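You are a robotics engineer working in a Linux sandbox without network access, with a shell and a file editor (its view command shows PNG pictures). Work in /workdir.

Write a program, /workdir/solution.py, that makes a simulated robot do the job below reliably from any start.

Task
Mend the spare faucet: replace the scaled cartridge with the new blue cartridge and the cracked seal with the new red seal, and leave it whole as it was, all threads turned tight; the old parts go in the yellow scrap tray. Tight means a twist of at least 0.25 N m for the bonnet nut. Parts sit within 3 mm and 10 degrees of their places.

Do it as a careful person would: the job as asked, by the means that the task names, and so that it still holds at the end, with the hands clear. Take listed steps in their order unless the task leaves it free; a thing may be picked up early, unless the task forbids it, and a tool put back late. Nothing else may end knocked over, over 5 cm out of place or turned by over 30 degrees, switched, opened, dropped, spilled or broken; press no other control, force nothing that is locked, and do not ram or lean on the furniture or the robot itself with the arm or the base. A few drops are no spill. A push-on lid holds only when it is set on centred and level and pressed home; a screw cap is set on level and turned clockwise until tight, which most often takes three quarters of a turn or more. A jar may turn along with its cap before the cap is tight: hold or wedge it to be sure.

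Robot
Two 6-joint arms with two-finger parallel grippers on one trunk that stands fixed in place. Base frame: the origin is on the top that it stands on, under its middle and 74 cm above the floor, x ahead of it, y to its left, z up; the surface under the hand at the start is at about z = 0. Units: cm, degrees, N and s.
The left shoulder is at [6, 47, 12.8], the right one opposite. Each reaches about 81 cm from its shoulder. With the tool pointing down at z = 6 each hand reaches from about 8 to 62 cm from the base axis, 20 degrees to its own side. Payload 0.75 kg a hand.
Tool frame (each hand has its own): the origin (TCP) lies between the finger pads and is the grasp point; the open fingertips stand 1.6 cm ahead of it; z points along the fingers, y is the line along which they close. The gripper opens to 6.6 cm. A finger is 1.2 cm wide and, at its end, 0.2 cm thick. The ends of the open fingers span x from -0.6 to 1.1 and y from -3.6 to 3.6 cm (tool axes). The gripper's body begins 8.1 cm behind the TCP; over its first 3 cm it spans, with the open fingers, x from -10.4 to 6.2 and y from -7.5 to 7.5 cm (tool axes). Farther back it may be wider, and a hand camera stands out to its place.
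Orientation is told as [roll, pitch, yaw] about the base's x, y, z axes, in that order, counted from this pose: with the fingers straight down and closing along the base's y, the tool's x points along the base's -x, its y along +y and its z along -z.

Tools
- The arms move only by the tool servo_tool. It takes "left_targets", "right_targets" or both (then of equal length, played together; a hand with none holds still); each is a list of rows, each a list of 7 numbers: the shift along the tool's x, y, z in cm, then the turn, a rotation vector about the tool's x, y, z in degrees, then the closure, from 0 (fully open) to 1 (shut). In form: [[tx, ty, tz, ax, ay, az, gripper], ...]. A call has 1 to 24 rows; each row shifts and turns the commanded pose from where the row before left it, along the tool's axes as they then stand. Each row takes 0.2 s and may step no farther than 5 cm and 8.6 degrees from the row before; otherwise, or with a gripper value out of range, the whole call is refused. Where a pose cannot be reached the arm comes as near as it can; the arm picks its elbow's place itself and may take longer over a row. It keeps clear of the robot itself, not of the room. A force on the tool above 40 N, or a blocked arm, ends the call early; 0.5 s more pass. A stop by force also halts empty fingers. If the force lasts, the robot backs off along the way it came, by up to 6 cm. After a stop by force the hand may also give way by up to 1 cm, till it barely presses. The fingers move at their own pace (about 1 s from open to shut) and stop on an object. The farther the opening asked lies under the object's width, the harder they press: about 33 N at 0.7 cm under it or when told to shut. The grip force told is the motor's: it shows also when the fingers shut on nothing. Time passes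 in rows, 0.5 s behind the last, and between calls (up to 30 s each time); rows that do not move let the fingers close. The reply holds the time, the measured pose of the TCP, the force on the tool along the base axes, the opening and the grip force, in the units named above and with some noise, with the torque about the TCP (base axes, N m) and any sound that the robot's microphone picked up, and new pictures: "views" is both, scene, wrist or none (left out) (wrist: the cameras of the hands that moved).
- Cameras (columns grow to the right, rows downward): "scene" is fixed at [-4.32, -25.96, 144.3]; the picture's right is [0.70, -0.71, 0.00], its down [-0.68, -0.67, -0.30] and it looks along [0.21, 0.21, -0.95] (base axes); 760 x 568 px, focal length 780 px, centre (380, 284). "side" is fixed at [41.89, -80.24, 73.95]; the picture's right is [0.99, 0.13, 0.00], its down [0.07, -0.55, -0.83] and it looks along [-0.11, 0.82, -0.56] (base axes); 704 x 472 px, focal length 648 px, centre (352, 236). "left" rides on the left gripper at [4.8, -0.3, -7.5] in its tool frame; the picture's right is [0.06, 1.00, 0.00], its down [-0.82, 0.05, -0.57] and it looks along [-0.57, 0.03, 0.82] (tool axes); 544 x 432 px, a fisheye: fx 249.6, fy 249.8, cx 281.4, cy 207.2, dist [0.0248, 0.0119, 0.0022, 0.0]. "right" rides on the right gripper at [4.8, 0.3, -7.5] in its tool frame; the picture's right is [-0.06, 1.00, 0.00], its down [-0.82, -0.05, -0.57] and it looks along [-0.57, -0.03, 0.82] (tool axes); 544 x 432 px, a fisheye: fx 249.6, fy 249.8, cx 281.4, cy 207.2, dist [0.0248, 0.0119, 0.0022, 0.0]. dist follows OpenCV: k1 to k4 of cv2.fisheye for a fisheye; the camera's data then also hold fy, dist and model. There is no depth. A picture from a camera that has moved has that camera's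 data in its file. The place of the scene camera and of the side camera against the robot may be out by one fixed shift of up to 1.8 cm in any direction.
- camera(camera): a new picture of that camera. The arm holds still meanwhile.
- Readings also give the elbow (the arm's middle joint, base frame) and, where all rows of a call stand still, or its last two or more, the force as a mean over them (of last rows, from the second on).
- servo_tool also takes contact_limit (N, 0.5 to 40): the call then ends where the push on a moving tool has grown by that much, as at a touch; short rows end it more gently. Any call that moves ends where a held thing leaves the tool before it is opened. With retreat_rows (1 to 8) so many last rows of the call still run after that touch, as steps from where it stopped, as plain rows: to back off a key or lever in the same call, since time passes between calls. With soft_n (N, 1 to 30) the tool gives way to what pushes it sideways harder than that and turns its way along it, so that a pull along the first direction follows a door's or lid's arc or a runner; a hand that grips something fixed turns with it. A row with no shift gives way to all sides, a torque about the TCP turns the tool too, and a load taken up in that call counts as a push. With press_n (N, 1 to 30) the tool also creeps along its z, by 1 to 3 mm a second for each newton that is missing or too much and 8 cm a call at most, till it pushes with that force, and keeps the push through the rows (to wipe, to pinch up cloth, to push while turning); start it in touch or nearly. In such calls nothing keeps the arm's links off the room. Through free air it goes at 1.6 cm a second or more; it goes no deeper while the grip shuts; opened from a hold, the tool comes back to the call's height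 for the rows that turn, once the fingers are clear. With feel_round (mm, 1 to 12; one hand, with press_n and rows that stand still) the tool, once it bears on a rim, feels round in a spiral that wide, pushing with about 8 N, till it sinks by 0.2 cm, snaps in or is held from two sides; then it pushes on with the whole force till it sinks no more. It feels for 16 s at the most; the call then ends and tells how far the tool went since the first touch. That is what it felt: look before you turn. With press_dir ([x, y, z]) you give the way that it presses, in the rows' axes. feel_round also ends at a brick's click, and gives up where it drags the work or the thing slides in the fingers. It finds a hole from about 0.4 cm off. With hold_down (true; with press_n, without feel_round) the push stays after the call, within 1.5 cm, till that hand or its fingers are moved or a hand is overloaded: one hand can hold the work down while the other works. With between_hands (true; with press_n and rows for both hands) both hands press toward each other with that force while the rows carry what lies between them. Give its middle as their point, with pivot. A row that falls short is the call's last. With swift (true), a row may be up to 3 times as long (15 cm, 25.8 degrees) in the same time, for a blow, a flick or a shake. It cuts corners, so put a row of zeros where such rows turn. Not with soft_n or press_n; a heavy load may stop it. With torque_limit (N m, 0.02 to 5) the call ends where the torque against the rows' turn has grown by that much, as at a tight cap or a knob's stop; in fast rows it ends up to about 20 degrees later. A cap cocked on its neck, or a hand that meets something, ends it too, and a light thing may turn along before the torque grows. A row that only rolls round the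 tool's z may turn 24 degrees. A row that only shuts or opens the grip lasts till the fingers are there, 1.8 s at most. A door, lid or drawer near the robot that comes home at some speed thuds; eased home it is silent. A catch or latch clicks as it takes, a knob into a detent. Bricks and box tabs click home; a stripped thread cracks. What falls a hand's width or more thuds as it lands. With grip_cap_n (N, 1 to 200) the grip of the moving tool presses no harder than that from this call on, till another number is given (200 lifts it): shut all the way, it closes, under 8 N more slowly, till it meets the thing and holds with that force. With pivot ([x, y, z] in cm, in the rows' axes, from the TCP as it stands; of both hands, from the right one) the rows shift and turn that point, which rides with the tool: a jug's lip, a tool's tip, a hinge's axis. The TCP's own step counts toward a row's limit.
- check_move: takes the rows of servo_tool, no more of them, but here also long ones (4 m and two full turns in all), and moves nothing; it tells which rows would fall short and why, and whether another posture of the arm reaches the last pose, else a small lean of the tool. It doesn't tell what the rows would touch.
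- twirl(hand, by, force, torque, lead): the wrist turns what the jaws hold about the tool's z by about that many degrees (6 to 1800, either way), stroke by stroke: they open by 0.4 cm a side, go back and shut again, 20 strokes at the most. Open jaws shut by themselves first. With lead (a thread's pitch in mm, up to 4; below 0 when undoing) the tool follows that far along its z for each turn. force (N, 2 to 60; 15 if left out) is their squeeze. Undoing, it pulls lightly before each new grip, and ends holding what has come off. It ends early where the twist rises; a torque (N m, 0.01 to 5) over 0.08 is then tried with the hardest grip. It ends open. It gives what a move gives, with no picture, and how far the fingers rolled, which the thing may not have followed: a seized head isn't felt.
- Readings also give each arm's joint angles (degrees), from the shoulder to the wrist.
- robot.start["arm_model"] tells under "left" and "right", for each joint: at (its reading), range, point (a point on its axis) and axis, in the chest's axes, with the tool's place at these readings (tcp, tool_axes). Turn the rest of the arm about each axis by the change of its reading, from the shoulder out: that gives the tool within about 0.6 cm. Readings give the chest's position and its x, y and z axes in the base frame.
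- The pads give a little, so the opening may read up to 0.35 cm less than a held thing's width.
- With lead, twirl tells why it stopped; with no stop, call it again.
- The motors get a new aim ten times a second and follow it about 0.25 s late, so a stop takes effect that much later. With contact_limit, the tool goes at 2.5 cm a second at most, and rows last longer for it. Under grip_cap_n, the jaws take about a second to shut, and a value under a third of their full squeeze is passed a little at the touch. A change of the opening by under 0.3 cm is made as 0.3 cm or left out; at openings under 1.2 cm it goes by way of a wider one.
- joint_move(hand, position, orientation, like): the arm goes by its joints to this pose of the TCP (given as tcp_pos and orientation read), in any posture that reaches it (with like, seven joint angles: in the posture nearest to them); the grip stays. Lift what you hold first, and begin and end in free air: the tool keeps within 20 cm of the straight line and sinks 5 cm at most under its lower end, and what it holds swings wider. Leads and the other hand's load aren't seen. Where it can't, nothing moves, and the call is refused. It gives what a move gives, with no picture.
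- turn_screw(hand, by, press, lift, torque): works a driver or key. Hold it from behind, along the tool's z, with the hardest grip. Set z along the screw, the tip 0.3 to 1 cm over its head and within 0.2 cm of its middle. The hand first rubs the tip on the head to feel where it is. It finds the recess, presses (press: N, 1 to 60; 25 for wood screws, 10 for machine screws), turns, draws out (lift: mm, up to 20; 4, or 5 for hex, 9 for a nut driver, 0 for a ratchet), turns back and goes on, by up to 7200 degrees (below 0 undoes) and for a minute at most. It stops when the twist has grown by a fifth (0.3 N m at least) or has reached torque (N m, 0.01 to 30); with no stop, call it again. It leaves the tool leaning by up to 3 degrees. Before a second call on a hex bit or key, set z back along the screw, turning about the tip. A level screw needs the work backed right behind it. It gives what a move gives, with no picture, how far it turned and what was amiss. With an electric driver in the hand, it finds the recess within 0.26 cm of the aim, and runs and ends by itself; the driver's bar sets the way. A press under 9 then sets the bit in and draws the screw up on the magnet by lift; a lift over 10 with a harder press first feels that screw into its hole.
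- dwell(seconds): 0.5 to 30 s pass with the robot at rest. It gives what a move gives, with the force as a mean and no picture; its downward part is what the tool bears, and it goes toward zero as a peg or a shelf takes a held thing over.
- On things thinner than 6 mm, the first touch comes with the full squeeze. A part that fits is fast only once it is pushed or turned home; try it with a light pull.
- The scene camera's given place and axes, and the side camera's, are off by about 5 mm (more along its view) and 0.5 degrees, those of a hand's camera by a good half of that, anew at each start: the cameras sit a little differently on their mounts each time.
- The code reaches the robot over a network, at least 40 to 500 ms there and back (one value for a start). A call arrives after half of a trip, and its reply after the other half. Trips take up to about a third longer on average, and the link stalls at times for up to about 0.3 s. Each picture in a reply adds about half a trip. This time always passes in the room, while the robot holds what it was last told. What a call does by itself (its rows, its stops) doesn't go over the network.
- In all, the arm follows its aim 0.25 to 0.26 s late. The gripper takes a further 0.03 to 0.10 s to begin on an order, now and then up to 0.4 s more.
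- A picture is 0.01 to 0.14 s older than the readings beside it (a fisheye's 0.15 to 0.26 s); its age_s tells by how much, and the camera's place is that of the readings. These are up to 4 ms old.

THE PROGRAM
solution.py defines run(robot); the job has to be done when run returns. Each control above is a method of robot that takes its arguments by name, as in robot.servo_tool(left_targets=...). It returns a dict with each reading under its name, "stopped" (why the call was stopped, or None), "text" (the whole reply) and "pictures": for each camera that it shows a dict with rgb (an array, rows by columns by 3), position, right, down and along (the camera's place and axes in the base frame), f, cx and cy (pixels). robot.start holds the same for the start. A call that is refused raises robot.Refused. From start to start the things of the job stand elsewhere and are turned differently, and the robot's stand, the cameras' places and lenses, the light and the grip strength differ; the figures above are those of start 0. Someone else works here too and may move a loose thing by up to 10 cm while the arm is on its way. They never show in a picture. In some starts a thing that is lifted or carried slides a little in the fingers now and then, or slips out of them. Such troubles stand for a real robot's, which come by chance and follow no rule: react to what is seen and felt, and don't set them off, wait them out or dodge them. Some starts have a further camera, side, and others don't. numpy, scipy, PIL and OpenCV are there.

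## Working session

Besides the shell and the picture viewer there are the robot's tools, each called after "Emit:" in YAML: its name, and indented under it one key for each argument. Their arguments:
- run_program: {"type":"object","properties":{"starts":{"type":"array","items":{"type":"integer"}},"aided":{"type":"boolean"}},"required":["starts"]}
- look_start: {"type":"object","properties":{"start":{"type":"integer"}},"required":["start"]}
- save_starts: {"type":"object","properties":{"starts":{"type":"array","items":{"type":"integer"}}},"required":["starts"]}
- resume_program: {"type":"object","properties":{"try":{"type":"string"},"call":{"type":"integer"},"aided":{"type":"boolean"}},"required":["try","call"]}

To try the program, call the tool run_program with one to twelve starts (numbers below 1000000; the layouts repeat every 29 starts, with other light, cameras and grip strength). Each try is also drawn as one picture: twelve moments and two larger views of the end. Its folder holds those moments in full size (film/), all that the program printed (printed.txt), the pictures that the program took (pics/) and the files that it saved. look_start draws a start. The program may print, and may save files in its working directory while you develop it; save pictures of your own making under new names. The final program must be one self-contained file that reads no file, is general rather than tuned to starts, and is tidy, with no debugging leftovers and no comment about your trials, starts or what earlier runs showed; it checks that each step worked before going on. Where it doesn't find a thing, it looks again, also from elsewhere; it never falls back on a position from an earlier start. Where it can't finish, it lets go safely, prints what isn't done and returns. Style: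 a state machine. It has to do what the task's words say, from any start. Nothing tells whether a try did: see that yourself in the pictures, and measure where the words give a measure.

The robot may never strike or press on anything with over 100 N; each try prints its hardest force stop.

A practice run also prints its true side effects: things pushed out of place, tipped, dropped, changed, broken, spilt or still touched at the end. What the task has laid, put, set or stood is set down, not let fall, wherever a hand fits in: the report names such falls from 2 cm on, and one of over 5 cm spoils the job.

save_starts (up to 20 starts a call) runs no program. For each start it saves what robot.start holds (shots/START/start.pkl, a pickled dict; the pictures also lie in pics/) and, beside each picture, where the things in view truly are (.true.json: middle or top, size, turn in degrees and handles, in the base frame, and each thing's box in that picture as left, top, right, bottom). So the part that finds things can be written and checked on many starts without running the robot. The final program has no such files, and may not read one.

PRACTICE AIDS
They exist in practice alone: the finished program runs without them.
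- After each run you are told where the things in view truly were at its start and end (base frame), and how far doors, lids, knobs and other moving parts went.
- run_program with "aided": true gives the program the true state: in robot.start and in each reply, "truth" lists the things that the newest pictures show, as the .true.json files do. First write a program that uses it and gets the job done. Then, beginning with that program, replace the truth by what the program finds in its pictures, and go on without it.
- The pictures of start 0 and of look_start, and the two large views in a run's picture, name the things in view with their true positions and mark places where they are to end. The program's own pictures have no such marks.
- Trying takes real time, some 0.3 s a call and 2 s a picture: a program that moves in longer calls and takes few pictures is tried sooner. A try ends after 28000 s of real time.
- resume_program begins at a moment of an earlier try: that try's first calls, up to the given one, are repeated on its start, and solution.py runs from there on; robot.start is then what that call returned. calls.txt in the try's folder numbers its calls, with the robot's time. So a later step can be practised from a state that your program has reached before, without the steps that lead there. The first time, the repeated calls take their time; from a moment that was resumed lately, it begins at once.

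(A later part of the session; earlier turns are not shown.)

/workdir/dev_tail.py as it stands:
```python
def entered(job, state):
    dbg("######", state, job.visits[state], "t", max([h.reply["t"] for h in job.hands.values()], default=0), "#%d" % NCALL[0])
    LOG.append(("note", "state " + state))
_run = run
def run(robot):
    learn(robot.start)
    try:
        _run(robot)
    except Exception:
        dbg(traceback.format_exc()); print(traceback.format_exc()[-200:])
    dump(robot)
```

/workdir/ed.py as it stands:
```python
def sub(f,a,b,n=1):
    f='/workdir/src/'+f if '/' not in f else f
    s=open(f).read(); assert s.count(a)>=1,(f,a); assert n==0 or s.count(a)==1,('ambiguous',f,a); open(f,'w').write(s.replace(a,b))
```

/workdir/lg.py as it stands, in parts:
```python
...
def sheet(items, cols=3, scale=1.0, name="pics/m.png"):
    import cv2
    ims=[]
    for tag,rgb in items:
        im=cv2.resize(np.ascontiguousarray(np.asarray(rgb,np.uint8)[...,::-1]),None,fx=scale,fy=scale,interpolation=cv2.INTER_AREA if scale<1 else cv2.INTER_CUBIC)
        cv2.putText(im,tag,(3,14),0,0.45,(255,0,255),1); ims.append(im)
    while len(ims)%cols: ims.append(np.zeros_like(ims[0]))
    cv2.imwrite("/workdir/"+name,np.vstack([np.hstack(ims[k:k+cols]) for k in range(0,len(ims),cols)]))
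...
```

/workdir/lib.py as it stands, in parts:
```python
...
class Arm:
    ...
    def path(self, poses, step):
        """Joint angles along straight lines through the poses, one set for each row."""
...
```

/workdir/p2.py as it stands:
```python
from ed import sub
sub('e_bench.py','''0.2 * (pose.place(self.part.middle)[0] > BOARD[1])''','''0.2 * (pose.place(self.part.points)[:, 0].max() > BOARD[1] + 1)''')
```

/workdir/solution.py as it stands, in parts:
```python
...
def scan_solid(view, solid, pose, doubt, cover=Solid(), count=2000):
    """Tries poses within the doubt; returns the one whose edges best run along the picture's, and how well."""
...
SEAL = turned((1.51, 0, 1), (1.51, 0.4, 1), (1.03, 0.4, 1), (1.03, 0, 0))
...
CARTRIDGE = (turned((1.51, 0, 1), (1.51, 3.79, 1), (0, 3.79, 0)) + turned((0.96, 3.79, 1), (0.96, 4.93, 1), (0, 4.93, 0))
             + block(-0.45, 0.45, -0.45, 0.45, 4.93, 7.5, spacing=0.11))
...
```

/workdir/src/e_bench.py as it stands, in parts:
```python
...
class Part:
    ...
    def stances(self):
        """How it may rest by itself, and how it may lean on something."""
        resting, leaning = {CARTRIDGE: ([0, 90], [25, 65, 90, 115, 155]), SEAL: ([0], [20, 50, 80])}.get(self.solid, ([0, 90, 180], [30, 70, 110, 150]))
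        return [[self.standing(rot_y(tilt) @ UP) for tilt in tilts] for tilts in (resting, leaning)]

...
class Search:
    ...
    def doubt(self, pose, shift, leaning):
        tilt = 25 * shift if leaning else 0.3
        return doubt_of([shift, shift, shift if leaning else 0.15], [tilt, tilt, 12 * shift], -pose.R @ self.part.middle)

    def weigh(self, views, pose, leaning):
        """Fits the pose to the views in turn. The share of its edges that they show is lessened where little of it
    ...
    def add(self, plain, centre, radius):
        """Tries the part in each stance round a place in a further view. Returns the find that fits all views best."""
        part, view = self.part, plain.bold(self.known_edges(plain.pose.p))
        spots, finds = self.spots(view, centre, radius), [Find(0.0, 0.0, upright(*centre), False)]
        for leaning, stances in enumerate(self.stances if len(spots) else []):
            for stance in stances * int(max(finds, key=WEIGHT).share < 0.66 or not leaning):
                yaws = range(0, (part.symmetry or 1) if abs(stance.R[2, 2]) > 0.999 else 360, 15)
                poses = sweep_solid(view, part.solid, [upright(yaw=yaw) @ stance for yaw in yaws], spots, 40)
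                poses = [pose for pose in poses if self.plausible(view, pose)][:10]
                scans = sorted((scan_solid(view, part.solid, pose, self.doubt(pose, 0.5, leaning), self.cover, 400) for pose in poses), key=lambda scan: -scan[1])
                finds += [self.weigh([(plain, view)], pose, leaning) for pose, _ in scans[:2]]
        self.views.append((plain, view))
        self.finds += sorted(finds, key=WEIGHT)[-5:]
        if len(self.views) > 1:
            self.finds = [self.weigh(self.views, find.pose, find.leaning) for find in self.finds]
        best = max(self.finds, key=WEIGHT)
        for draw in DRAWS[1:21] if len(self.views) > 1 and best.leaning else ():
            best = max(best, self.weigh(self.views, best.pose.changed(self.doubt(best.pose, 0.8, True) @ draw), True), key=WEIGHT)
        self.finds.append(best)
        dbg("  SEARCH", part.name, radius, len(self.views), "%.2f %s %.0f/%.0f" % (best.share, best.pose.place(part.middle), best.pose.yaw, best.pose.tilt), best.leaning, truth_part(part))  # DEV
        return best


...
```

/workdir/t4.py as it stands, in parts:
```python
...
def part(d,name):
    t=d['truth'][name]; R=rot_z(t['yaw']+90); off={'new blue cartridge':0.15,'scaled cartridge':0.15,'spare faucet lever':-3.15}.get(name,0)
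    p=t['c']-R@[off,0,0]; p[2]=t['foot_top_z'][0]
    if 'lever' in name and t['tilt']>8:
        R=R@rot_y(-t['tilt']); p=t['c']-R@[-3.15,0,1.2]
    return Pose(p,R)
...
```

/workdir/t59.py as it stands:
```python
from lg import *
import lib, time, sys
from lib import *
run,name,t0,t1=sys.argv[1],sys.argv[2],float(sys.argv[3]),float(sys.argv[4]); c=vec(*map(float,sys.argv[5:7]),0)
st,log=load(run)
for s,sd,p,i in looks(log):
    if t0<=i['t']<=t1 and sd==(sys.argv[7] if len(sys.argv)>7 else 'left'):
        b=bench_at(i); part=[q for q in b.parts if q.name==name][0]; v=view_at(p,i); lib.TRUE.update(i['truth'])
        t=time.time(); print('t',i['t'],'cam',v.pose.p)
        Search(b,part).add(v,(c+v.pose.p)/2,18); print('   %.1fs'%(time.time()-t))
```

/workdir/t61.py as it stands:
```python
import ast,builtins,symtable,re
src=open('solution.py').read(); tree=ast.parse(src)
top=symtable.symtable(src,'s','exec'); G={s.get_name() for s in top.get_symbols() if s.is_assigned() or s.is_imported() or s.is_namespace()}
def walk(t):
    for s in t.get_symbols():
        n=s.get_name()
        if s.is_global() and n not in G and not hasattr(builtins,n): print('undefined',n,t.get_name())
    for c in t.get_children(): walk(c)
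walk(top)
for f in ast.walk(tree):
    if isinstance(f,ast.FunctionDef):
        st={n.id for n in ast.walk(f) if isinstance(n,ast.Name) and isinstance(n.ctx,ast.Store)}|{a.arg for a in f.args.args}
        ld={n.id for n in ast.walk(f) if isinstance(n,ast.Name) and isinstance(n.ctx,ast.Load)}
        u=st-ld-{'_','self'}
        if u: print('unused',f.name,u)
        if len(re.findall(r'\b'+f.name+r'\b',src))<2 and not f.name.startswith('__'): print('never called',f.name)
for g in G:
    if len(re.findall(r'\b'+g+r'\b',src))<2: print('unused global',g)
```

```bash
cd /workdir; sed -n '1018p;1348p' solution.py; cat > p3.py <<'E'
from ed import sub
sub('e_bench.py','''                scans = sorted((scan_solid(view, part.solid, pose, self.doubt(pose, 0.5, leaning), self.cover, 400) for pose in poses), key=lambda scan: -scan[1])
                finds += [self.weigh([(plain, view)], pose, leaning) for pose, _ in scans[:2]]''','''                scans = [scan_solid(view, part.solid, pose, self.doubt(pose, 0.5, leaning), self.cover, 400) for pose in poses]
                finds += [self.weigh([(plain, view)], pose, leaning) for pose, _ in sorted(scans, key=lambda scan: -scan[1])[:2]]''')
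sub('e_bench.py','''        resting, leaning = {CARTRIDGE: ([0, 90], [25, 65, 90, 115, 155]), SEAL: ([0], [20, 50, 80])}.get(self.solid, ([0, 90, 180], [30, 70, 110, 150]))
''','''        special = {CARTRIDGE: ([0, 90], [25, 65, 90, 115, 155]), SEAL: ([0], [20, 50, 80])}
        resting, leaning = special.get(self.solid, ([0, 90, 180], [30, 70, 110, 150]))
''')
E
PYTHONPATH=. python3 p3.py; python3 build.py lib; python3 t59.py 023_start340 "scaled cartridge" 212 213 1 4; python3 build.py dev dev_tail.py; python3 fake.py 3 | tail -1; rm -rf old/src_024; cp -r src old/src_024; python3 build.py final; cp solution.py old/final_024.py; python3 t61.py; md5sum solution.py; tail -15 solution.py
```

```text
        resting, leaning = {CARTRIDGE: ([0, 90], [25, 65, 90, 115, 155]), SEAL: ([0], [20, 50, 80])}.get(self.solid, ([0, 90, 180], [30, 70, 110, 150]))
                scans = sorted((scan_solid(view, part.solid, pose, self.doubt(pose, 0.5, leaning), self.cover, 400) for pose in poses), key=lambda scan: -scan[1])
t 212.0 cam [-3.97 10.78 24.95]
  SEARCH scaled cartridge 18 1 0.60 [0.56 7.91 6.07] -76/160 1 T [0.75 8.48 0.4 ] 173/157
   1.6s
@@ 3 t 435 calls 249 pics 88 cpu 6 | -1,15h-15 -2,25h-1 11,10h-99 9,20h-30 6,24h-27 | OK | 
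undefined self top
unused spots {'view', 'centre', 'radius'}
unused grounded {'view'}
d7fbf2c387d3ab3e2c95b70eae5dd892  solution.py
        print("Not done:", "; ".join(self.STEPS[name] for name in names[names.index(state):]))


def run(robot):
    job, state = Job(robot), "survey"
    while state != "done":
        job.visits[state] += 1
        if job.visits[state] > 10:
            return job.give_up(state)
        try:
            job.recover()
            state = getattr(job, state)()
        except (Trouble, robot.Refused) as trouble:
            print("%s: %s" % (job.STEPS[state], trouble))
    print("The faucet is mended.")
```

Emit:
run_program:
  starts: [379,380,382,384,387,388,389,390,392,394,396,397]

```text
start 379: the program ran to its end; ended at 554 s after 347 calls; force stops 0; side effects: none; picture: runs/024_start379/film.png
truly, at the start (base frame, cm): new blue cartridge middle [36.7, -20.5, 4.7], turned -109.0 degrees; new red seal middle [30.5, -29.0, 1.9], turned 90.0 degrees; faucet dome middle [34.5, -5.0, 12.0], turned -90.0 degrees; spare faucet lever middle [31.4, -5.0, 15.8], turned -90.0 degrees; yellow scrap tray inside top [42.5, 15.5, 1.3], turned 90.0 degrees; spare faucet body middle [33.0, -5.0, 6.1], turned -90.0 degrees; faucet parts board middle [36.5, -5.0, 1.2], turned -90.0 degrees; yellow scrap tray middle [42.5, 15.5, 2.2], turned -90.0 degrees; faucet leaflet middle [61.8, -5.2, 13.3], turned -91.0 degrees; dental floss pack middle [40.5, 37.0, 1.2], turned -98.0 degrees
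truly, at the end (base frame, cm): new blue cartridge middle [34.7, -4.9, 12.2], turned -90.0 degrees; new red seal middle [34.6, -4.9, 12.5], turned -14.0 degrees; faucet dome middle [34.5, -5.0, 12.0], turned -97.0 degrees; spare faucet lever middle [31.4, -4.9, 15.8], turned -92.0 degrees; scaled cartridge middle [44.8, 19.1, 5.1], turned -34.0 degrees; cracked seal middle [42.0, 15.9, 1.5], turned -14.0 degrees; yellow scrap tray inside top [42.5, 15.5, 1.3], turned 90.0 degrees; dental floss pack middle [40.5, 37.0, 1.2], turned -98.0 degrees; blue t-shirt middle [33.3, -65.6, 3.2], its own corners (two of the hem, then the upper outer ends) [[25.4, -66.0, 0.1], [32.6, -65.2, 0.1], [38.3, -75.4, 0.1], [27.8, -57.9, 0.1]], the middle of its top edge [41.7, -67.8, 0.5], 21% lying open; yellow scrap tray middle [42.5, 15.5, 2.2], turned -90.0 degrees
scrap the cracked seal: the cracked seal slipped from the hand
The faucet is mended.

start 380: the program ran to its end; ended at 577 s after 344 calls; force stops 0; side effects: none; picture: runs/024_start380/film.png
truly, at the start (base frame, cm): new blue cartridge middle [39.5, -7.1, 4.7], turned -151.0 degrees; new red seal middle [30.5, -19.0, 1.9], turned 90.0 degrees; faucet dome middle [34.5, 5.0, 12.0], turned -90.0 degrees; spare faucet lever middle [31.3, 5.0, 15.8], turned -90.0 degrees; yellow scrap tray inside top [42.5, 25.5, 1.3], turned 90.0 degrees; spare faucet body middle [33.0, 5.0, 6.1], turned -90.0 degrees; yellow scrap tray middle [42.5, 25.5, 2.2], turned -90.0 degrees; faucet parts board middle [36.5, 5.0, 1.2], turned -90.0 degrees; faucet leaflet middle [63.5, 3.2, 13.3], turned -88.0 degrees; dental floss pack middle [40.5, 47.0, 1.2], turned -98.0 degrees
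truly, at the end (base frame, cm): new blue cartridge middle [34.7, 5.0, 12.2], turned -89.0 degrees; new red seal middle [34.6, 5.0, 12.5], turned 89.0 degrees; faucet dome middle [34.5, 5.0, 12.0], turned -89.0 degrees; spare faucet lever middle [31.4, 5.0, 15.8], turned -89.0 degrees; scaled cartridge middle [40.5, 29.1, 5.1], turned -27.0 degrees; cracked seal middle [43.7, 25.2, 1.5], turned -61.0 degrees; yellow scrap tray inside top [42.6, 25.5, 1.3], turned 90.0 degrees; blue t-shirt middle [33.3, -55.6, 3.2], its own corners (two of the hem, then the upper outer ends) [[25.4, -56.0, 0.1], [32.6, -55.2, 0.1], [38.3, -65.4, 0.1], [27.8, -47.9, 0.1]], the middle of its top edge [41.7, -57.8, 0.5], 21% lying open; dental floss pack middle [40.5, 47.0, 1.2], turned -98.0 degrees; yellow scrap tray middle [42.6, 25.5, 2.2], turned -90.0 degrees; spare faucet body middle [33.0, 5.0, 6.1], turned -90.0 degrees
The faucet is mended.

start 382: the program ran to its end; ended at 701 s after 374 calls; force stops 0; side effects: none; picture: runs/024_start382/film.png
truly, at the start (base frame, cm): new blue cartridge middle [41.7, -16.8, 4.7], turned -55.0 degrees; new red seal middle [30.5, -24.0, 1.9], turned 90.0 degrees; faucet dome middle [34.5, 0.0, 12.0], turned -90.0 degrees; spare faucet lever middle [31.3, 0.0, 15.8], turned -90.0 degrees; yellow scrap tray inside top [42.5, 20.5, 1.3], turned 90.0 degrees; spare faucet body middle [33.0, 0.0, 6.1], turned -90.0 degrees; yellow scrap tray middle [42.5, 20.5, 2.2], turned -90.0 degrees; faucet parts board middle [36.5, 0.0, 1.2], turned -90.0 degrees; dental floss pack middle [40.5, 42.0, 1.2], turned -98.0 degrees; faucet leaflet middle [63.0, 2.4, 13.3], turned -89.0 degrees
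truly, at the end (base frame, cm): new blue cartridge middle [34.7, 0.1, 12.2], turned -88.0 degrees; new red seal middle [34.5, 0.1, 12.5], turned 91.0 degrees; faucet dome middle [34.5, 0.0, 12.0], turned -89.0 degrees; spare faucet lever middle [31.4, -0.1, 15.8], turned -88.0 degrees; scaled cartridge middle [40.9, 24.0, 5.1], turned -34.0 degrees; cracked seal middle [44.1, 20.2, 1.5], turned -52.0 degrees; yellow scrap tray inside top [42.5, 20.5, 1.3], turned 90.0 degrees; dental floss pack middle [40.5, 42.0, 1.2], turned -98.0 degrees; blue t-shirt middle [33.3, -60.6, 3.2], its own corners (two of the hem, then the upper outer ends) [[25.4, -61.0, 0.1], [32.6, -60.2, 0.1], [38.2, -70.4, 0.1], [27.8, -52.9, 0.1]], the middle of its top edge [41.7, -62.9, 0.5], 21% lying open; yellow scrap tray middle [42.5, 20.5, 2.2], turned -90.0 degrees
scrap the cracked seal: the cracked seal slipped from the hand
The faucet is mended.

start 384: the program ran to its end; ended at 560 s after 364 calls; force stops 0; side effects: none; picture: runs/024_start384/film.png
truly, at the start (base frame, cm): new blue cartridge middle [29.4, -8.2, 4.7], turned -144.0 degrees; new red seal middle [30.5, -19.0, 1.9], turned 90.0 degrees; faucet dome middle [34.5, 5.0, 12.0], turned -90.0 degrees; spare faucet lever middle [31.3, 5.0, 15.8], turned -90.0 degrees; yellow scrap tray inside top [42.5, 25.5, 1.3], turned 90.0 degrees; spare faucet body middle [33.0, 5.0, 6.1], turned -90.0 degrees; yellow scrap tray middle [42.5, 25.5, 2.2], turned -90.0 degrees; faucet parts board middle [36.5, 5.0, 1.2], turned -90.0 degrees; dental floss pack middle [40.5, 47.0, 1.2], turned -98.0 degrees; faucet leaflet middle [62.4, 6.3, 13.3], turned -92.0 degrees
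truly, at the end (base frame, cm): new blue cartridge middle [34.7, 5.0, 12.2], turned -86.0 degrees; new red seal middle [34.5, 5.0, 12.5], turned 90.0 degrees; faucet dome middle [34.6, 4.9, 12.0], turned -88.0 degrees; spare faucet lever middle [31.4, 4.8, 15.8], turned -87.0 degrees; scaled cartridge middle [41.3, 29.1, 5.1], turned -26.0 degrees; cracked seal middle [44.4, 25.0, 1.5], turned -56.0 degrees; yellow scrap tray inside top [42.6, 25.4, 1.3], turned 90.0 degrees; blue t-shirt middle [33.3, -55.6, 3.2], its own corners (two of the hem, then the upper outer ends) [[25.4, -56.0, 0.1], [32.6, -55.2, 0.1], [38.2, -65.4, 0.1], [27.8, -47.9, 0.1]], the middle of its top edge [41.7, -57.9, 0.5], 21% lying open; dental floss pack middle [40.5, 47.0, 1.2], turned -98.0 degrees; yellow scrap tray middle [42.6, 25.4, 2.2], turned -90.0 degrees
The faucet is mended.

start 387: the program ran to its end; ended at 542 s after 361 calls; force stops 0; side effects: none; picture: runs/024_start387/film.png
truly, at the start (base frame, cm): new blue cartridge middle [29.8, -16.7, 4.7], turned 99.0 degrees; new red seal middle [25.5, -24.0, 1.9], turned 90.0 degrees; faucet dome middle [29.5, 0.0, 12.0], turned -90.0 degrees; spare faucet lever middle [26.3, 0.0, 15.8], turned -90.0 degrees; yellow scrap tray inside top [37.5, 20.5, 1.3], turned 90.0 degrees; spare faucet body middle [28.0, 0.0, 6.1], turned -90.0 degrees; yellow scrap tray middle [37.5, 20.5, 2.2], turned -90.0 degrees; faucet parts board middle [31.5, 0.0, 1.2], turned -90.0 degrees; faucet leaflet middle [56.7, 3.6, 13.3], turned -91.0 degrees; dental floss pack middle [35.5, 42.0, 1.2], turned -98.0 degrees
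truly, at the end (base frame, cm): new blue cartridge middle [29.8, 0.0, 12.2], turned -89.0 degrees; new red seal middle [29.6, 0.1, 12.5], turned 93.0 degrees; faucet dome middle [29.6, 0.0, 12.0], turned -89.0 degrees; spare faucet lever middle [26.4, -0.1, 15.8], turned -89.0 degrees; scaled cartridge middle [40.1, 24.0, 5.1], turned -34.0 degrees; cracked seal middle [37.9, 19.6, 1.5], turned -41.0 degrees; yellow scrap tray inside top [37.5, 20.5, 1.3], turned 90.0 degrees; dental floss pack middle [35.5, 42.0, 1.2], turned -98.0 degrees; blue t-shirt middle [28.3, -60.6, 3.2], its own corners (two of the hem, then the upper outer ends) [[20.4, -61.0, 0.1], [27.6, -60.2, 0.1], [33.2, -70.4, 0.1], [22.8, -52.9, 0.1]], the middle of its top edge [36.7, -62.9, 0.5], 21% lying open; yellow scrap tray middle [37.5, 20.5, 2.2], turned -90.0 degrees
The faucet is mended.

start 388: the simulator could not run this start; take another

start 389: the program ran to its end; ended at 692 s after 400 calls; force stops 0; side effects: none; picture: runs/024_start389/film.png
truly, at the start (base frame, cm): new blue cartridge middle [19.5, -23.6, 3.8], turned 25.0 degrees; new red seal middle [25.5, -14.0, 1.9], turned 90.0 degrees; faucet dome middle [29.5, 10.0, 12.0], turned -90.0 degrees; spare faucet lever middle [26.3, 10.0, 15.8], turned -90.0 degrees; yellow scrap tray inside top [37.5, 30.5, 1.3], turned 90.0 degrees; blue t-shirt middle [28.3, -50.6, 3.2], its own corners (two of the hem, then the upper outer ends) [[20.4, -51.0, 0.1], [27.6, -50.2, 0.1], [33.2, -60.4, 0.1], [22.8, -42.9, 0.1]], the middle of its top edge [36.7, -52.9, 0.5], 21% lying open; spare faucet body middle [28.0, 10.0, 6.1], turned -90.0 degrees; yellow scrap tray middle [37.5, 30.5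, 2.2], turned -90.0 degrees; faucet parts board middle [31.5, 10.0, 1.2], turned -90.0 degrees; faucet leaflet middle [59.2, 11.0, 13.3], turned -88.0 degrees; dental floss pack middle [35.5, 52.0, 1.2], turned -98.0 degrees
truly, at the end (base frame, cm): new blue cartridge middle [29.8, 9.9, 12.2], turned -89.0 degrees; new red seal middle [29.7, 10.0, 12.5], turned 90.0 degrees; faucet dome middle [29.6, 9.9, 12.0], turned -6.0 degrees; spare faucet lever middle [26.5, 9.9, 15.8], turned -90.0 degrees; scaled cartridge middle [36.1, 34.3, 5.1], turned -24.0 degrees; cracked seal middle [38.9, 30.7, 1.5], turned 6.0 degrees; yellow scrap tray inside top [37.6, 30.4, 1.3], turned 90.0 degrees; blue t-shirt middle [28.3, -50.6, 3.2], its own corners (two of the hem, then the upper outer ends) [[20.4, -51.0, 0.1], [27.6, -50.2, 0.1], [33.2, -60.4, 0.1], [22.8, -42.9, 0.1]], the middle of its top edge [36.7, -52.9, 0.5], 21% lying open; dental floss pack middle [35.5, 52.0, 1.2], turned -98.0 degrees; yellow scrap tray middle [37.6, 30.4, 2.2], turned -90.0 degrees; spare faucet body middle [28.1, 9.9, 6.1], turned -90.0 degrees; faucet parts board middle [31.5, 10.0, 1.2], turned -90.0 degrees
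put the dome on: the dome is not where it was
put the lever on: the lever slipped from the hand
put the lever on: the lever does not go onto the faucet
The faucet is mended.

start 390: the program ran to its end; ended at 541 s after 343 calls; force stops 0; side effects: none; picture: runs/024_start390/film.png
truly, at the start (base frame, cm): new blue cartridge middle [14.7, -23.7, 3.8], turned 158.0 degrees; new red seal middle [30.5, -29.0, 1.9], turned 90.0 degrees; faucet dome middle [34.5, -5.0, 12.0], turned -90.0 degrees; spare faucet lever middle [31.4, -5.0, 15.8], turned -90.0 degrees; yellow scrap tray inside top [42.5, 15.5, 1.3], turned 90.0 degrees; dental floss pack middle [40.5, 37.0, 1.2], turned -98.0 degrees; spare faucet body middle [33.0, -5.0, 6.1], turned -90.0 degrees; faucet parts board middle [36.5, -5.0, 1.2], turned -90.0 degrees; yellow scrap tray middle [42.5, 15.5, 2.2], turned -90.0 degrees; faucet leaflet middle [62.8, -1.5, 13.3], turned -93.0 degrees
truly, at the end (base frame, cm): new blue cartridge middle [34.7, -4.9, 12.2], turned -90.0 degrees; new red seal middle [34.5, -4.8, 12.5], turned 89.0 degrees; faucet dome middle [34.6, -4.9, 12.0], turned -90.0 degrees; spare faucet lever middle [31.4, -4.8, 15.8], turned -91.0 degrees; scaled cartridge middle [41.3, 19.0, 5.1], turned -38.0 degrees; cracked seal middle [43.7, 15.0, 1.5], turned -70.0 degrees; yellow scrap tray inside top [42.5, 15.6, 1.3], turned 90.0 degrees; dental floss pack middle [40.5, 37.0, 1.2], turned -98.0 degrees; blue t-shirt middle [33.3, -65.6, 3.2], its own corners (two of the hem, then the upper outer ends) [[25.4, -66.0, 0.1], [32.6, -65.2, 0.1], [38.3, -75.4, 0.1], [27.8, -57.9, 0.1]], the middle of its top edge [41.7, -67.8, 0.5], 21% lying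 open; yellow scrap tray middle [42.5, 15.6, 2.2], turned -90.0 degrees
The faucet is mended.

start 392: the program ran to its end; ended at 534 s after 361 calls; force stops 0; side effects: none; picture: runs/024_start392/film.png
truly, at the start (base frame, cm): new blue cartridge middle [30.8, -1.7, 4.7], turned 66.0 degrees; new red seal middle [30.5, -14.0, 1.9], turned 90.0 degrees; faucet dome middle [34.5, 10.0, 12.0], turned -90.0 degrees; spare faucet lever middle [31.3, 10.0, 15.8], turned -90.0 degrees; scaled cartridge middle [34.7, 10.0, 12.2], turned -90.0 degrees; yellow scrap tray inside top [42.5, 30.5, 1.3], turned 90.0 degrees; blue t-shirt middle [33.3, -50.6, 3.2], its own corners (two of the hem, then the upper outer ends) [[25.4, -51.0, 0.1], [32.6, -50.2, 0.1], [38.2, -60.4, 0.1], [27.8, -42.9, 0.1]], the middle of its top edge [41.7, -52.9, 0.5], 21% lying open; yellow scrap tray middle [42.5, 30.5, 2.2], turned -90.0 degrees; spare faucet body middle [33.0, 10.0, 6.1], turned -90.0 degrees; faucet parts board middle [36.5, 10.0, 1.2], turned -90.0 degrees; dental floss pack middle [40.5, 52.0, 1.2], turned -98.0 degrees; faucet leaflet middle [64.6, 9.2, 13.3], turned -90.0 degrees
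truly, at the end (base frame, cm): new blue cartridge middle [34.6, 10.1, 12.2], turned -91.0 degrees; new red seal middle [34.5, 10.0, 12.5], turned 92.0 degrees; faucet dome middle [34.5, 10.1, 12.0], turned -96.0 degrees; spare faucet lever middle [31.3, 10.1, 15.8], turned -90.0 degrees; scaled cartridge middle [41.2, 27.0, 5.1], turned -28.0 degrees; cracked seal middle [43.9, 30.2, 1.5], turned -51.0 degrees; yellow scrap tray inside top [42.5, 30.5, 1.3], turned 90.0 degrees; blue t-shirt middle [33.3, -50.6, 3.2], its own corners (two of the hem, then the upper outer ends) [[25.4, -51.0, 0.1], [32.6, -50.2, 0.1], [38.2, -60.4, 0.1], [27.8, -42.9, 0.1]], the middle of its top edge [41.7, -52.9, 0.5], 21% lying open; dental floss pack middle [40.5, 52.0, 1.2], turned -98.0 degrees; yellow scrap tray middle [42.5, 30.5, 2.2], turned -90.0 degrees; spare faucet body middle [33.0, 10.1, 6.1], turned -90.0 degrees; faucet parts board middle [36.5, 10.0, 1.2], turned -90.0 degrees
The faucet is mended.

start 394: the program ran to its end; ended at 639 s after 382 calls; force stops 0; side effects: none; picture: runs/024_start394/film.png
truly, at the start (base frame, cm): new blue cartridge middle [29.9, -25.1, 4.7], turned 95.0 degrees; new red seal middle [25.5, -24.0, 1.9], turned 90.0 degrees; faucet dome middle [29.5, 0.0, 12.0], turned -90.0 degrees; spare faucet lever middle [26.3, 0.0, 15.8], turned -90.0 degrees; yellow scrap tray inside top [37.5, 20.5, 1.3], turned 90.0 degrees; spare faucet body middle [28.0, 0.0, 6.1], turned -90.0 degrees; yellow scrap tray middle [37.5, 20.5, 2.2], turned -90.0 degrees; faucet parts board middle [31.5, 0.0, 1.2], turned -90.0 degrees; faucet leaflet middle [57.7, 3.7, 13.3], turned -94.0 degrees; dental floss pack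 middle [35.5, 42.0, 1.2], turned -98.0 degrees
truly, at the end (base frame, cm): new blue cartridge middle [29.6, 0.1, 12.2], turned -88.0 degrees; new red seal middle [29.5, 0.1, 12.5], turned 93.0 degrees; faucet dome middle [29.5, 0.0, 12.0], turned -87.0 degrees; spare faucet lever middle [26.3, -0.1, 15.8], turned -88.0 degrees; scaled cartridge middle [36.0, 16.9, 5.1], turned -43.0 degrees; cracked seal middle [39.1, 20.5, 1.5], turned 21.0 degrees; yellow scrap tray inside top [37.5, 20.5, 1.3], turned 90.0 degrees; dental floss pack middle [35.5, 42.0, 1.2], turned -98.0 degrees; blue t-shirt middle [28.3, -60.6, 3.2], its own corners (two of the hem, then the upper outer ends) [[20.4, -61.0, 0.1], [27.6, -60.2, 0.1], [33.2, -70.4, 0.1], [22.8, -52.9, 0.1]], the middle of its top edge [36.7, -62.9, 0.5], 21% lying open; yellow scrap tray middle [37.5, 20.5, 2.2], turned -90.0 degrees
scrap the cracked seal: the cracked seal slipped from the hand
put the nut on: the bonnet nut is not where it was
The faucet is mended.

start 396: the program ran to its end; ended at 706 s after 352 calls; force stops 0; side effects: none; picture: runs/024_start396/film.png
truly, at the start (base frame, cm): new blue cartridge middle [35.1, -12.1, 4.7], turned 123.0 degrees; new red seal middle [25.5, -24.0, 1.9], turned 90.0 degrees; faucet dome middle [29.5, 0.0, 12.0], turned -90.0 degrees; spare faucet lever middle [26.3, 0.0, 15.8], turned -90.0 degrees; yellow scrap tray inside top [37.5, 20.5, 1.3], turned 90.0 degrees; spare faucet body middle [28.0, 0.0, 6.1], turned -90.0 degrees; yellow scrap tray middle [37.5, 20.5, 2.2], turned -90.0 degrees; faucet parts board middle [31.5, 0.0, 1.2], turned -90.0 degrees; faucet leaflet middle [58.0, -2.0, 13.3], turned -89.0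 degrees; dental floss pack middle [35.5, 42.0, 1.2], turned -98.0 degrees
truly, at the end (base frame, cm): new blue cartridge middle [29.8, 0.0, 12.2], turned -89.0 degrees; new red seal middle [29.7, 0.0, 12.5], turned 90.0 degrees; faucet dome middle [29.6, -0.1, 12.0], turned -88.0 degrees; spare faucet lever middle [26.5, -0.2, 15.8], turned -89.0 degrees; scaled cartridge middle [39.8, 23.6, 5.1], turned -37.0 degrees; cracked seal middle [37.8, 19.6, 1.5], turned -42.0 degrees; yellow scrap tray inside top [37.6, 20.4, 1.3], turned 90.0 degrees; dental floss pack middle [35.5, 42.0, 1.2], turned -98.0 degrees; blue t-shirt middle [28.3, -60.6, 3.2], its own corners (two of the hem, then the upper outer ends) [[20.4, -61.0, 0.1], [27.6, -60.2, 0.1], [33.2, -70.4, 0.1], [22.8, -52.9, 0.1]], the middle of its top edge [36.7, -62.9, 0.5], 21% lying open; yellow scrap tray middle [37.6, 20.4, 2.2], turned -90.0 degrees
The faucet is mended.

start 397: the program ran to its end; ended at 572 s after 316 calls; force stops 0; side effects: fc old seal was dropped, not set down; picture: runs/024_start397/film.png
truly, at the start (base frame, cm): new blue cartridge middle [27.9, -12.2, 4.7], turned -26.0 degrees; new red seal middle [25.5, -24.0, 1.9], turned 90.0 degrees; faucet dome middle [29.5, 0.0, 12.0], turned -90.0 degrees; spare faucet lever middle [26.3, 0.0, 15.8], turned -90.0 degrees; yellow scrap tray inside top [37.5, 20.5, 1.3], turned 90.0 degrees; spare faucet body middle [28.0, 0.0, 6.1], turned -90.0 degrees; yellow scrap tray middle [37.5, 20.5, 2.2], turned -90.0 degrees; faucet parts board middle [31.5, 0.0, 1.2], turned -90.0 degrees; faucet leaflet middle [59.2, 3.9, 13.3], turned -89.0 degrees; dental floss pack middle [35.5, 42.0, 1.2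], turned -98.0 degrees
truly, at the end (base frame, cm): new blue cartridge middle [27.9, -12.1, 4.7], turned -26.0 degrees; new red seal middle [25.5, -24.0, 1.9], turned 90.0 degrees; bonnet nut middle [41.5, 9.7, 2.3], turned -136.0 degrees; faucet dome middle [28.2, 24.9, 3.0], turned -41.0 degrees; spare faucet lever middle [25.2, 14.5, 1.7], turned -180.0 degrees; scaled cartridge middle [29.7, 0.1, 12.3], turned -90.0 degrees; cracked seal middle [31.7, 22.8, 2.3], turned 42.0 degrees; yellow scrap tray inside top [37.5, 20.5, 1.3], turned 90.0 degrees; dental floss pack middle [35.5, 42.0, 1.2], turned -98.0 degrees; blue t-shirt middle [28.3, -60.6, 3.2], its own corners (two of the hem, then the upper outer ends) [[20.4, -61.0, 0.1], [27.6, -60.2, 0.1], [33.3, -70.4, 0.1], [22.8, -52.9, 0.1]], the middle of its top edge [36.7, -62.8, 0.5], 21% lying open; yellow scrap tray middle [37.5, 20.5, 2.2], turned -90.0 degrees
scrap the cracked seal: the cracked seal slipped from the hand
scrap the cracked seal: the left hand cannot get at the cracked seal
scrap the cracked seal: the right hand does not find the cracked seal
scrap the cracked seal: the left hand does not find the cracked seal
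scrap the cracked seal: the right hand does not find the cracked seal
scrap the cracked seal: the left hand does not find the cracked seal
scrap the cracked seal: the right hand cannot get at the cracked seal
scrap the cracked seal: the left hand does not find the cracked seal
scrap the cracked seal: the right hand cannot get at the cracked seal
scrap the cracked seal: the left hand does not find the cracked seal
Not done: scrap the cracked seal; scrap the scaled cartridge; fit the new cartridge; fit the new seal; put the nut on; tighten the nut; put the dome on; put the lever on; check the work
```

```bash
cd /workdir; ls runs/024_start397 runs/024_start397/pics | head -30; sed -n 1,200p runs/024_start397/calls.txt | cut -c1-200 | sed -n 60,135p
```

```text
runs/024_start397:
calls.txt
film
film.png
pics
printed.txt
solution.py

runs/024_start397/pics:
000_left.json
000_left.png
000_right.json
000_right.png
000_scene.json
000_scene.png
000_side.json
000_side.png
003_left.json
003_left.png
005_left.json
005_left.png
006_left.json
006_left.png
013_left.json
013_left.png
016_left.json
016_left.png
025_left.json
025_left.png
026_left.json
60 110.9 s servo_tool
61 114.3 s servo_tool
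62 116.0 s servo_tool
63 119.8 s servo_tool
64 120.8 s servo_tool
65 122.5 s servo_tool
66 126.0 s servo_tool
67 127.0 s servo_tool
68 129.2 s servo_tool
69 130.8 s servo_tool
70 132.1 s servo_tool
71 133.7 s servo_tool
72 135.1 s servo_tool
73 135.9 s servo_tool
74 136.8 s servo_tool
75 138.3 s servo_tool
76 140.3 s servo_tool
77 142.9 s servo_tool
78 143.4 s check_move
79 148.9 s servo_tool
80 149.7 s servo_tool
81 151.1 s servo_tool
82 152.2 s servo_tool
83 153.2 s servo_tool
84 154.1 s servo_tool
85 155.7 s servo_tool
86 157.4 s servo_tool
87 162.9 s servo_tool
88 163.8 s servo_tool
89 165.3 s servo_tool
90 166.9 s servo_tool
91 167.7 s servo_tool
92 167.9 s camera
93 169.0 s servo_tool
94 169.9 s servo_tool
95 171.3 s servo_tool
96 173.6 s servo_tool
97 174.4 s servo_tool
98 175.3 s servo_tool
99 176.9 s servo_tool
100 178.4 s servo_tool
101 179.2 s servo_tool
102 180.1 s servo_tool
103 180.9 s servo_tool
104 181.7 s servo_tool
105 183.2 s servo_tool
106 184.2 s servo_tool
107 185.1 s servo_tool
108 186.0 s servo_tool
109 186.8 s servo_tool
110 187.7 s servo_tool
111 188.5 s servo_tool
112 189.4 s servo_tool
113 190.3 s servo_tool
114 191.1 s servo_tool
115 192.8 s servo_tool
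116 194.2 s servo_tool
117 194.3 s camera
118 196.6 s servo_tool
119 196.9 s check_move
120 199.4 s servo_tool
121 200.0 s check_move
122 202.0 s servo_tool
123 203.5 s servo_tool
124 203.7 s check_move
125 205.3 s servo_tool
126 205.9 s check_move
127 207.9 s servo_tool
128 210.2 s check_move
129 214.2 s servo_tool
130 221.9 s servo_tool
131 222.1 s check_move
132 227.6 s servo_tool
133 228.2 s check_move
134 229.5 s servo_tool
135 231.4 s check_move
```

View /workdir/runs/024_start397/film.png

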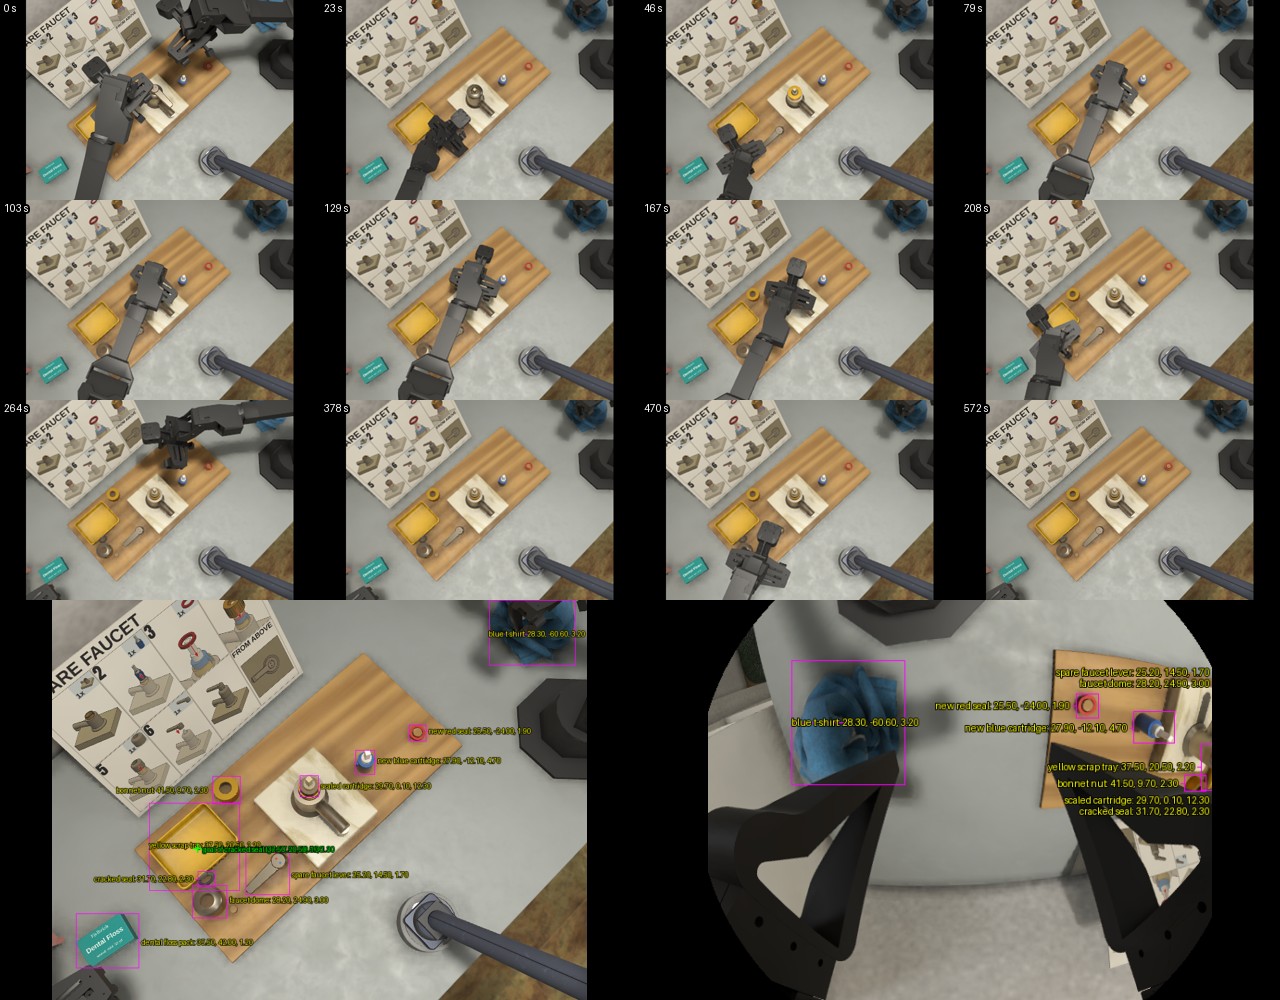

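```bash
cd /workdir; cat > v3.py <<'E'
import sys,glob,cv2,numpy as np,os
from lg import sheet
run=sys.argv[1]; a,b=int(sys.argv[2]),int(sys.argv[3])
fs=[f for f in sorted(glob.glob(f'runs/{run}/pics/*.png')) if a<=int(os.path.basename(f).split('_')[0])<=b][:9]
sheet([(os.path.basename(f),cv2.imread(f)[...,::-1]) for f in fs],3,0.9)
E
python3 v3.py 024_start397 116 140; cat runs/024_start397/pics/122_left.json | head -c 900; echo; cat t58.py; python3 t58.py 2>&1 | tail -40
```

```text
import glob,re
for f in sorted(glob.glob('runs/0[12]*_start*/dbg.txt')):
    L=open(f).read().splitlines(); seized=None; run=f.split('/')[1]
    if int(run[:3])<11: continue
    for k,l in enumerate(L):
        m=re.match(r'== seized (.*?) t (\S+)',l)
        if m: seized=float(m[2])
        if l.startswith('TROUBLE') and 'slipped' in l and not any(x.startswith('FELL') for x in L[k-3:k]):
            nx=next((x for x in L[k:k+8] if x.startswith('== find')),'')
            m=re.search(r' t (\S+) #\d+ . (\[.*?\])',nx)
            print(run,l[8:60].ljust(52),'after %.1f s'%(float(m[1])-seized) if m else '',m[2] if m else '')
011_start4 lever_off the lever slipped from the hand            after 7.9 s [-4.03 10.87 19.3 ]
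011_start49 scrap_seal the cracked seal slipped from the hand    after 3.9 s [ 0.18 -0.57 15.37]
011_start9 fit_cartridge the new cartridge slipped from the han after 8.0 s [  8.39 -18.75  19.97]
014_start36 nut_off the bonnet nut slipped from the hand         after 6.5 s [-0.19  0.51 18.56]
014_start41 scrap_seal the cracked seal slipped from the hand    after 14.0 s [ 9.22 22.44 10.26]
016_start207 fit_cartridge the new cartridge slipped from the han after 4.1 s [-15.68 -23.35   5.28]
017_start14 nut_off the bonnet nut slipped from the hand         after 8.8 s [ 0.94  9.16 19.9 ]
018_start11 recover the bonnet nut slipped from the hand         after 4.3 s [-8.44 24.04  6.95]
018_start14 recover the cracked seal slipped from the hand       after 7.4 s [ 5.   22.47 20.63]
019_start290 scrap_seal the cracked seal slipped from the hand    after 6.2 s [ 0.18  0.06 19.51]
019_start292 scrap_seal the cracked seal slipped from the hand    after 14.2 s [ 8.36 22.06 13.95]
019_start303 dome_off the dome slipped from the hand              after 3.6 s [ 0.03 -0.15 16.82]
019_start304 lever_on the lever slipped from the hand             after 3.6 s [-1.49  8.48  9.78]
020_start326 scrap_seal the cracked seal slipped from the hand    after 8.8 s [ 5.1  22.4  20.71]
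020_start341 scrap_seal the cracked seal slipped from the hand    after 9.9 s [ 9.33 19.17 10.01]
020_start347 nut_off the bonnet nut slipped from the hand         after 7.0 s [ 0.09 -0.23 19.56]
021_start342 fit_seal the new seal slipped from the hand          after 3.1 s [ -8.38 -15.1    6.45]
021_start347 scrap_seal the cracked seal slipped from the hand    after 24.7 s [ 7.19 22.64 12.12]
022_start374 lever_off the lever slipped from the hand            after 7.3 s [-4.25 11.71 19.6 ]
022_start374 scrap_seal the cracked seal slipped from the hand    after 3.5 s [-0.18 -0.2  15.59]
023_start324 scrap_seal the cracked seal slipped from the hand    after 9.3 s [ 5.25 22.86 20.37]
023_start337 fit_seal the new seal slipped from the hand          after 2.9 s [ -1.74 -10.61   5.98]
023_start337 fit_seal the new seal slipped from the hand          after 0.9 s [ -1.51 -10.43   2.81]
023_start337 fit_seal the new seal slipped from the hand          after 0.9 s [ -1.55 -10.35   2.81]
023_start337 fit_seal the new seal slipped from the hand          after 1.3 s [ -1.38 -10.33   2.81]
023_start337 fit_seal the new seal slipped from the hand          after 1.3 s [ -1.16 -10.31   2.82]
023_start337 fit_seal the new seal slipped from the hand          after 2.7 s [-0.69 -9.9   6.86]cat: runs/024_start397/pics/122_left.json: No such file or directory
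```

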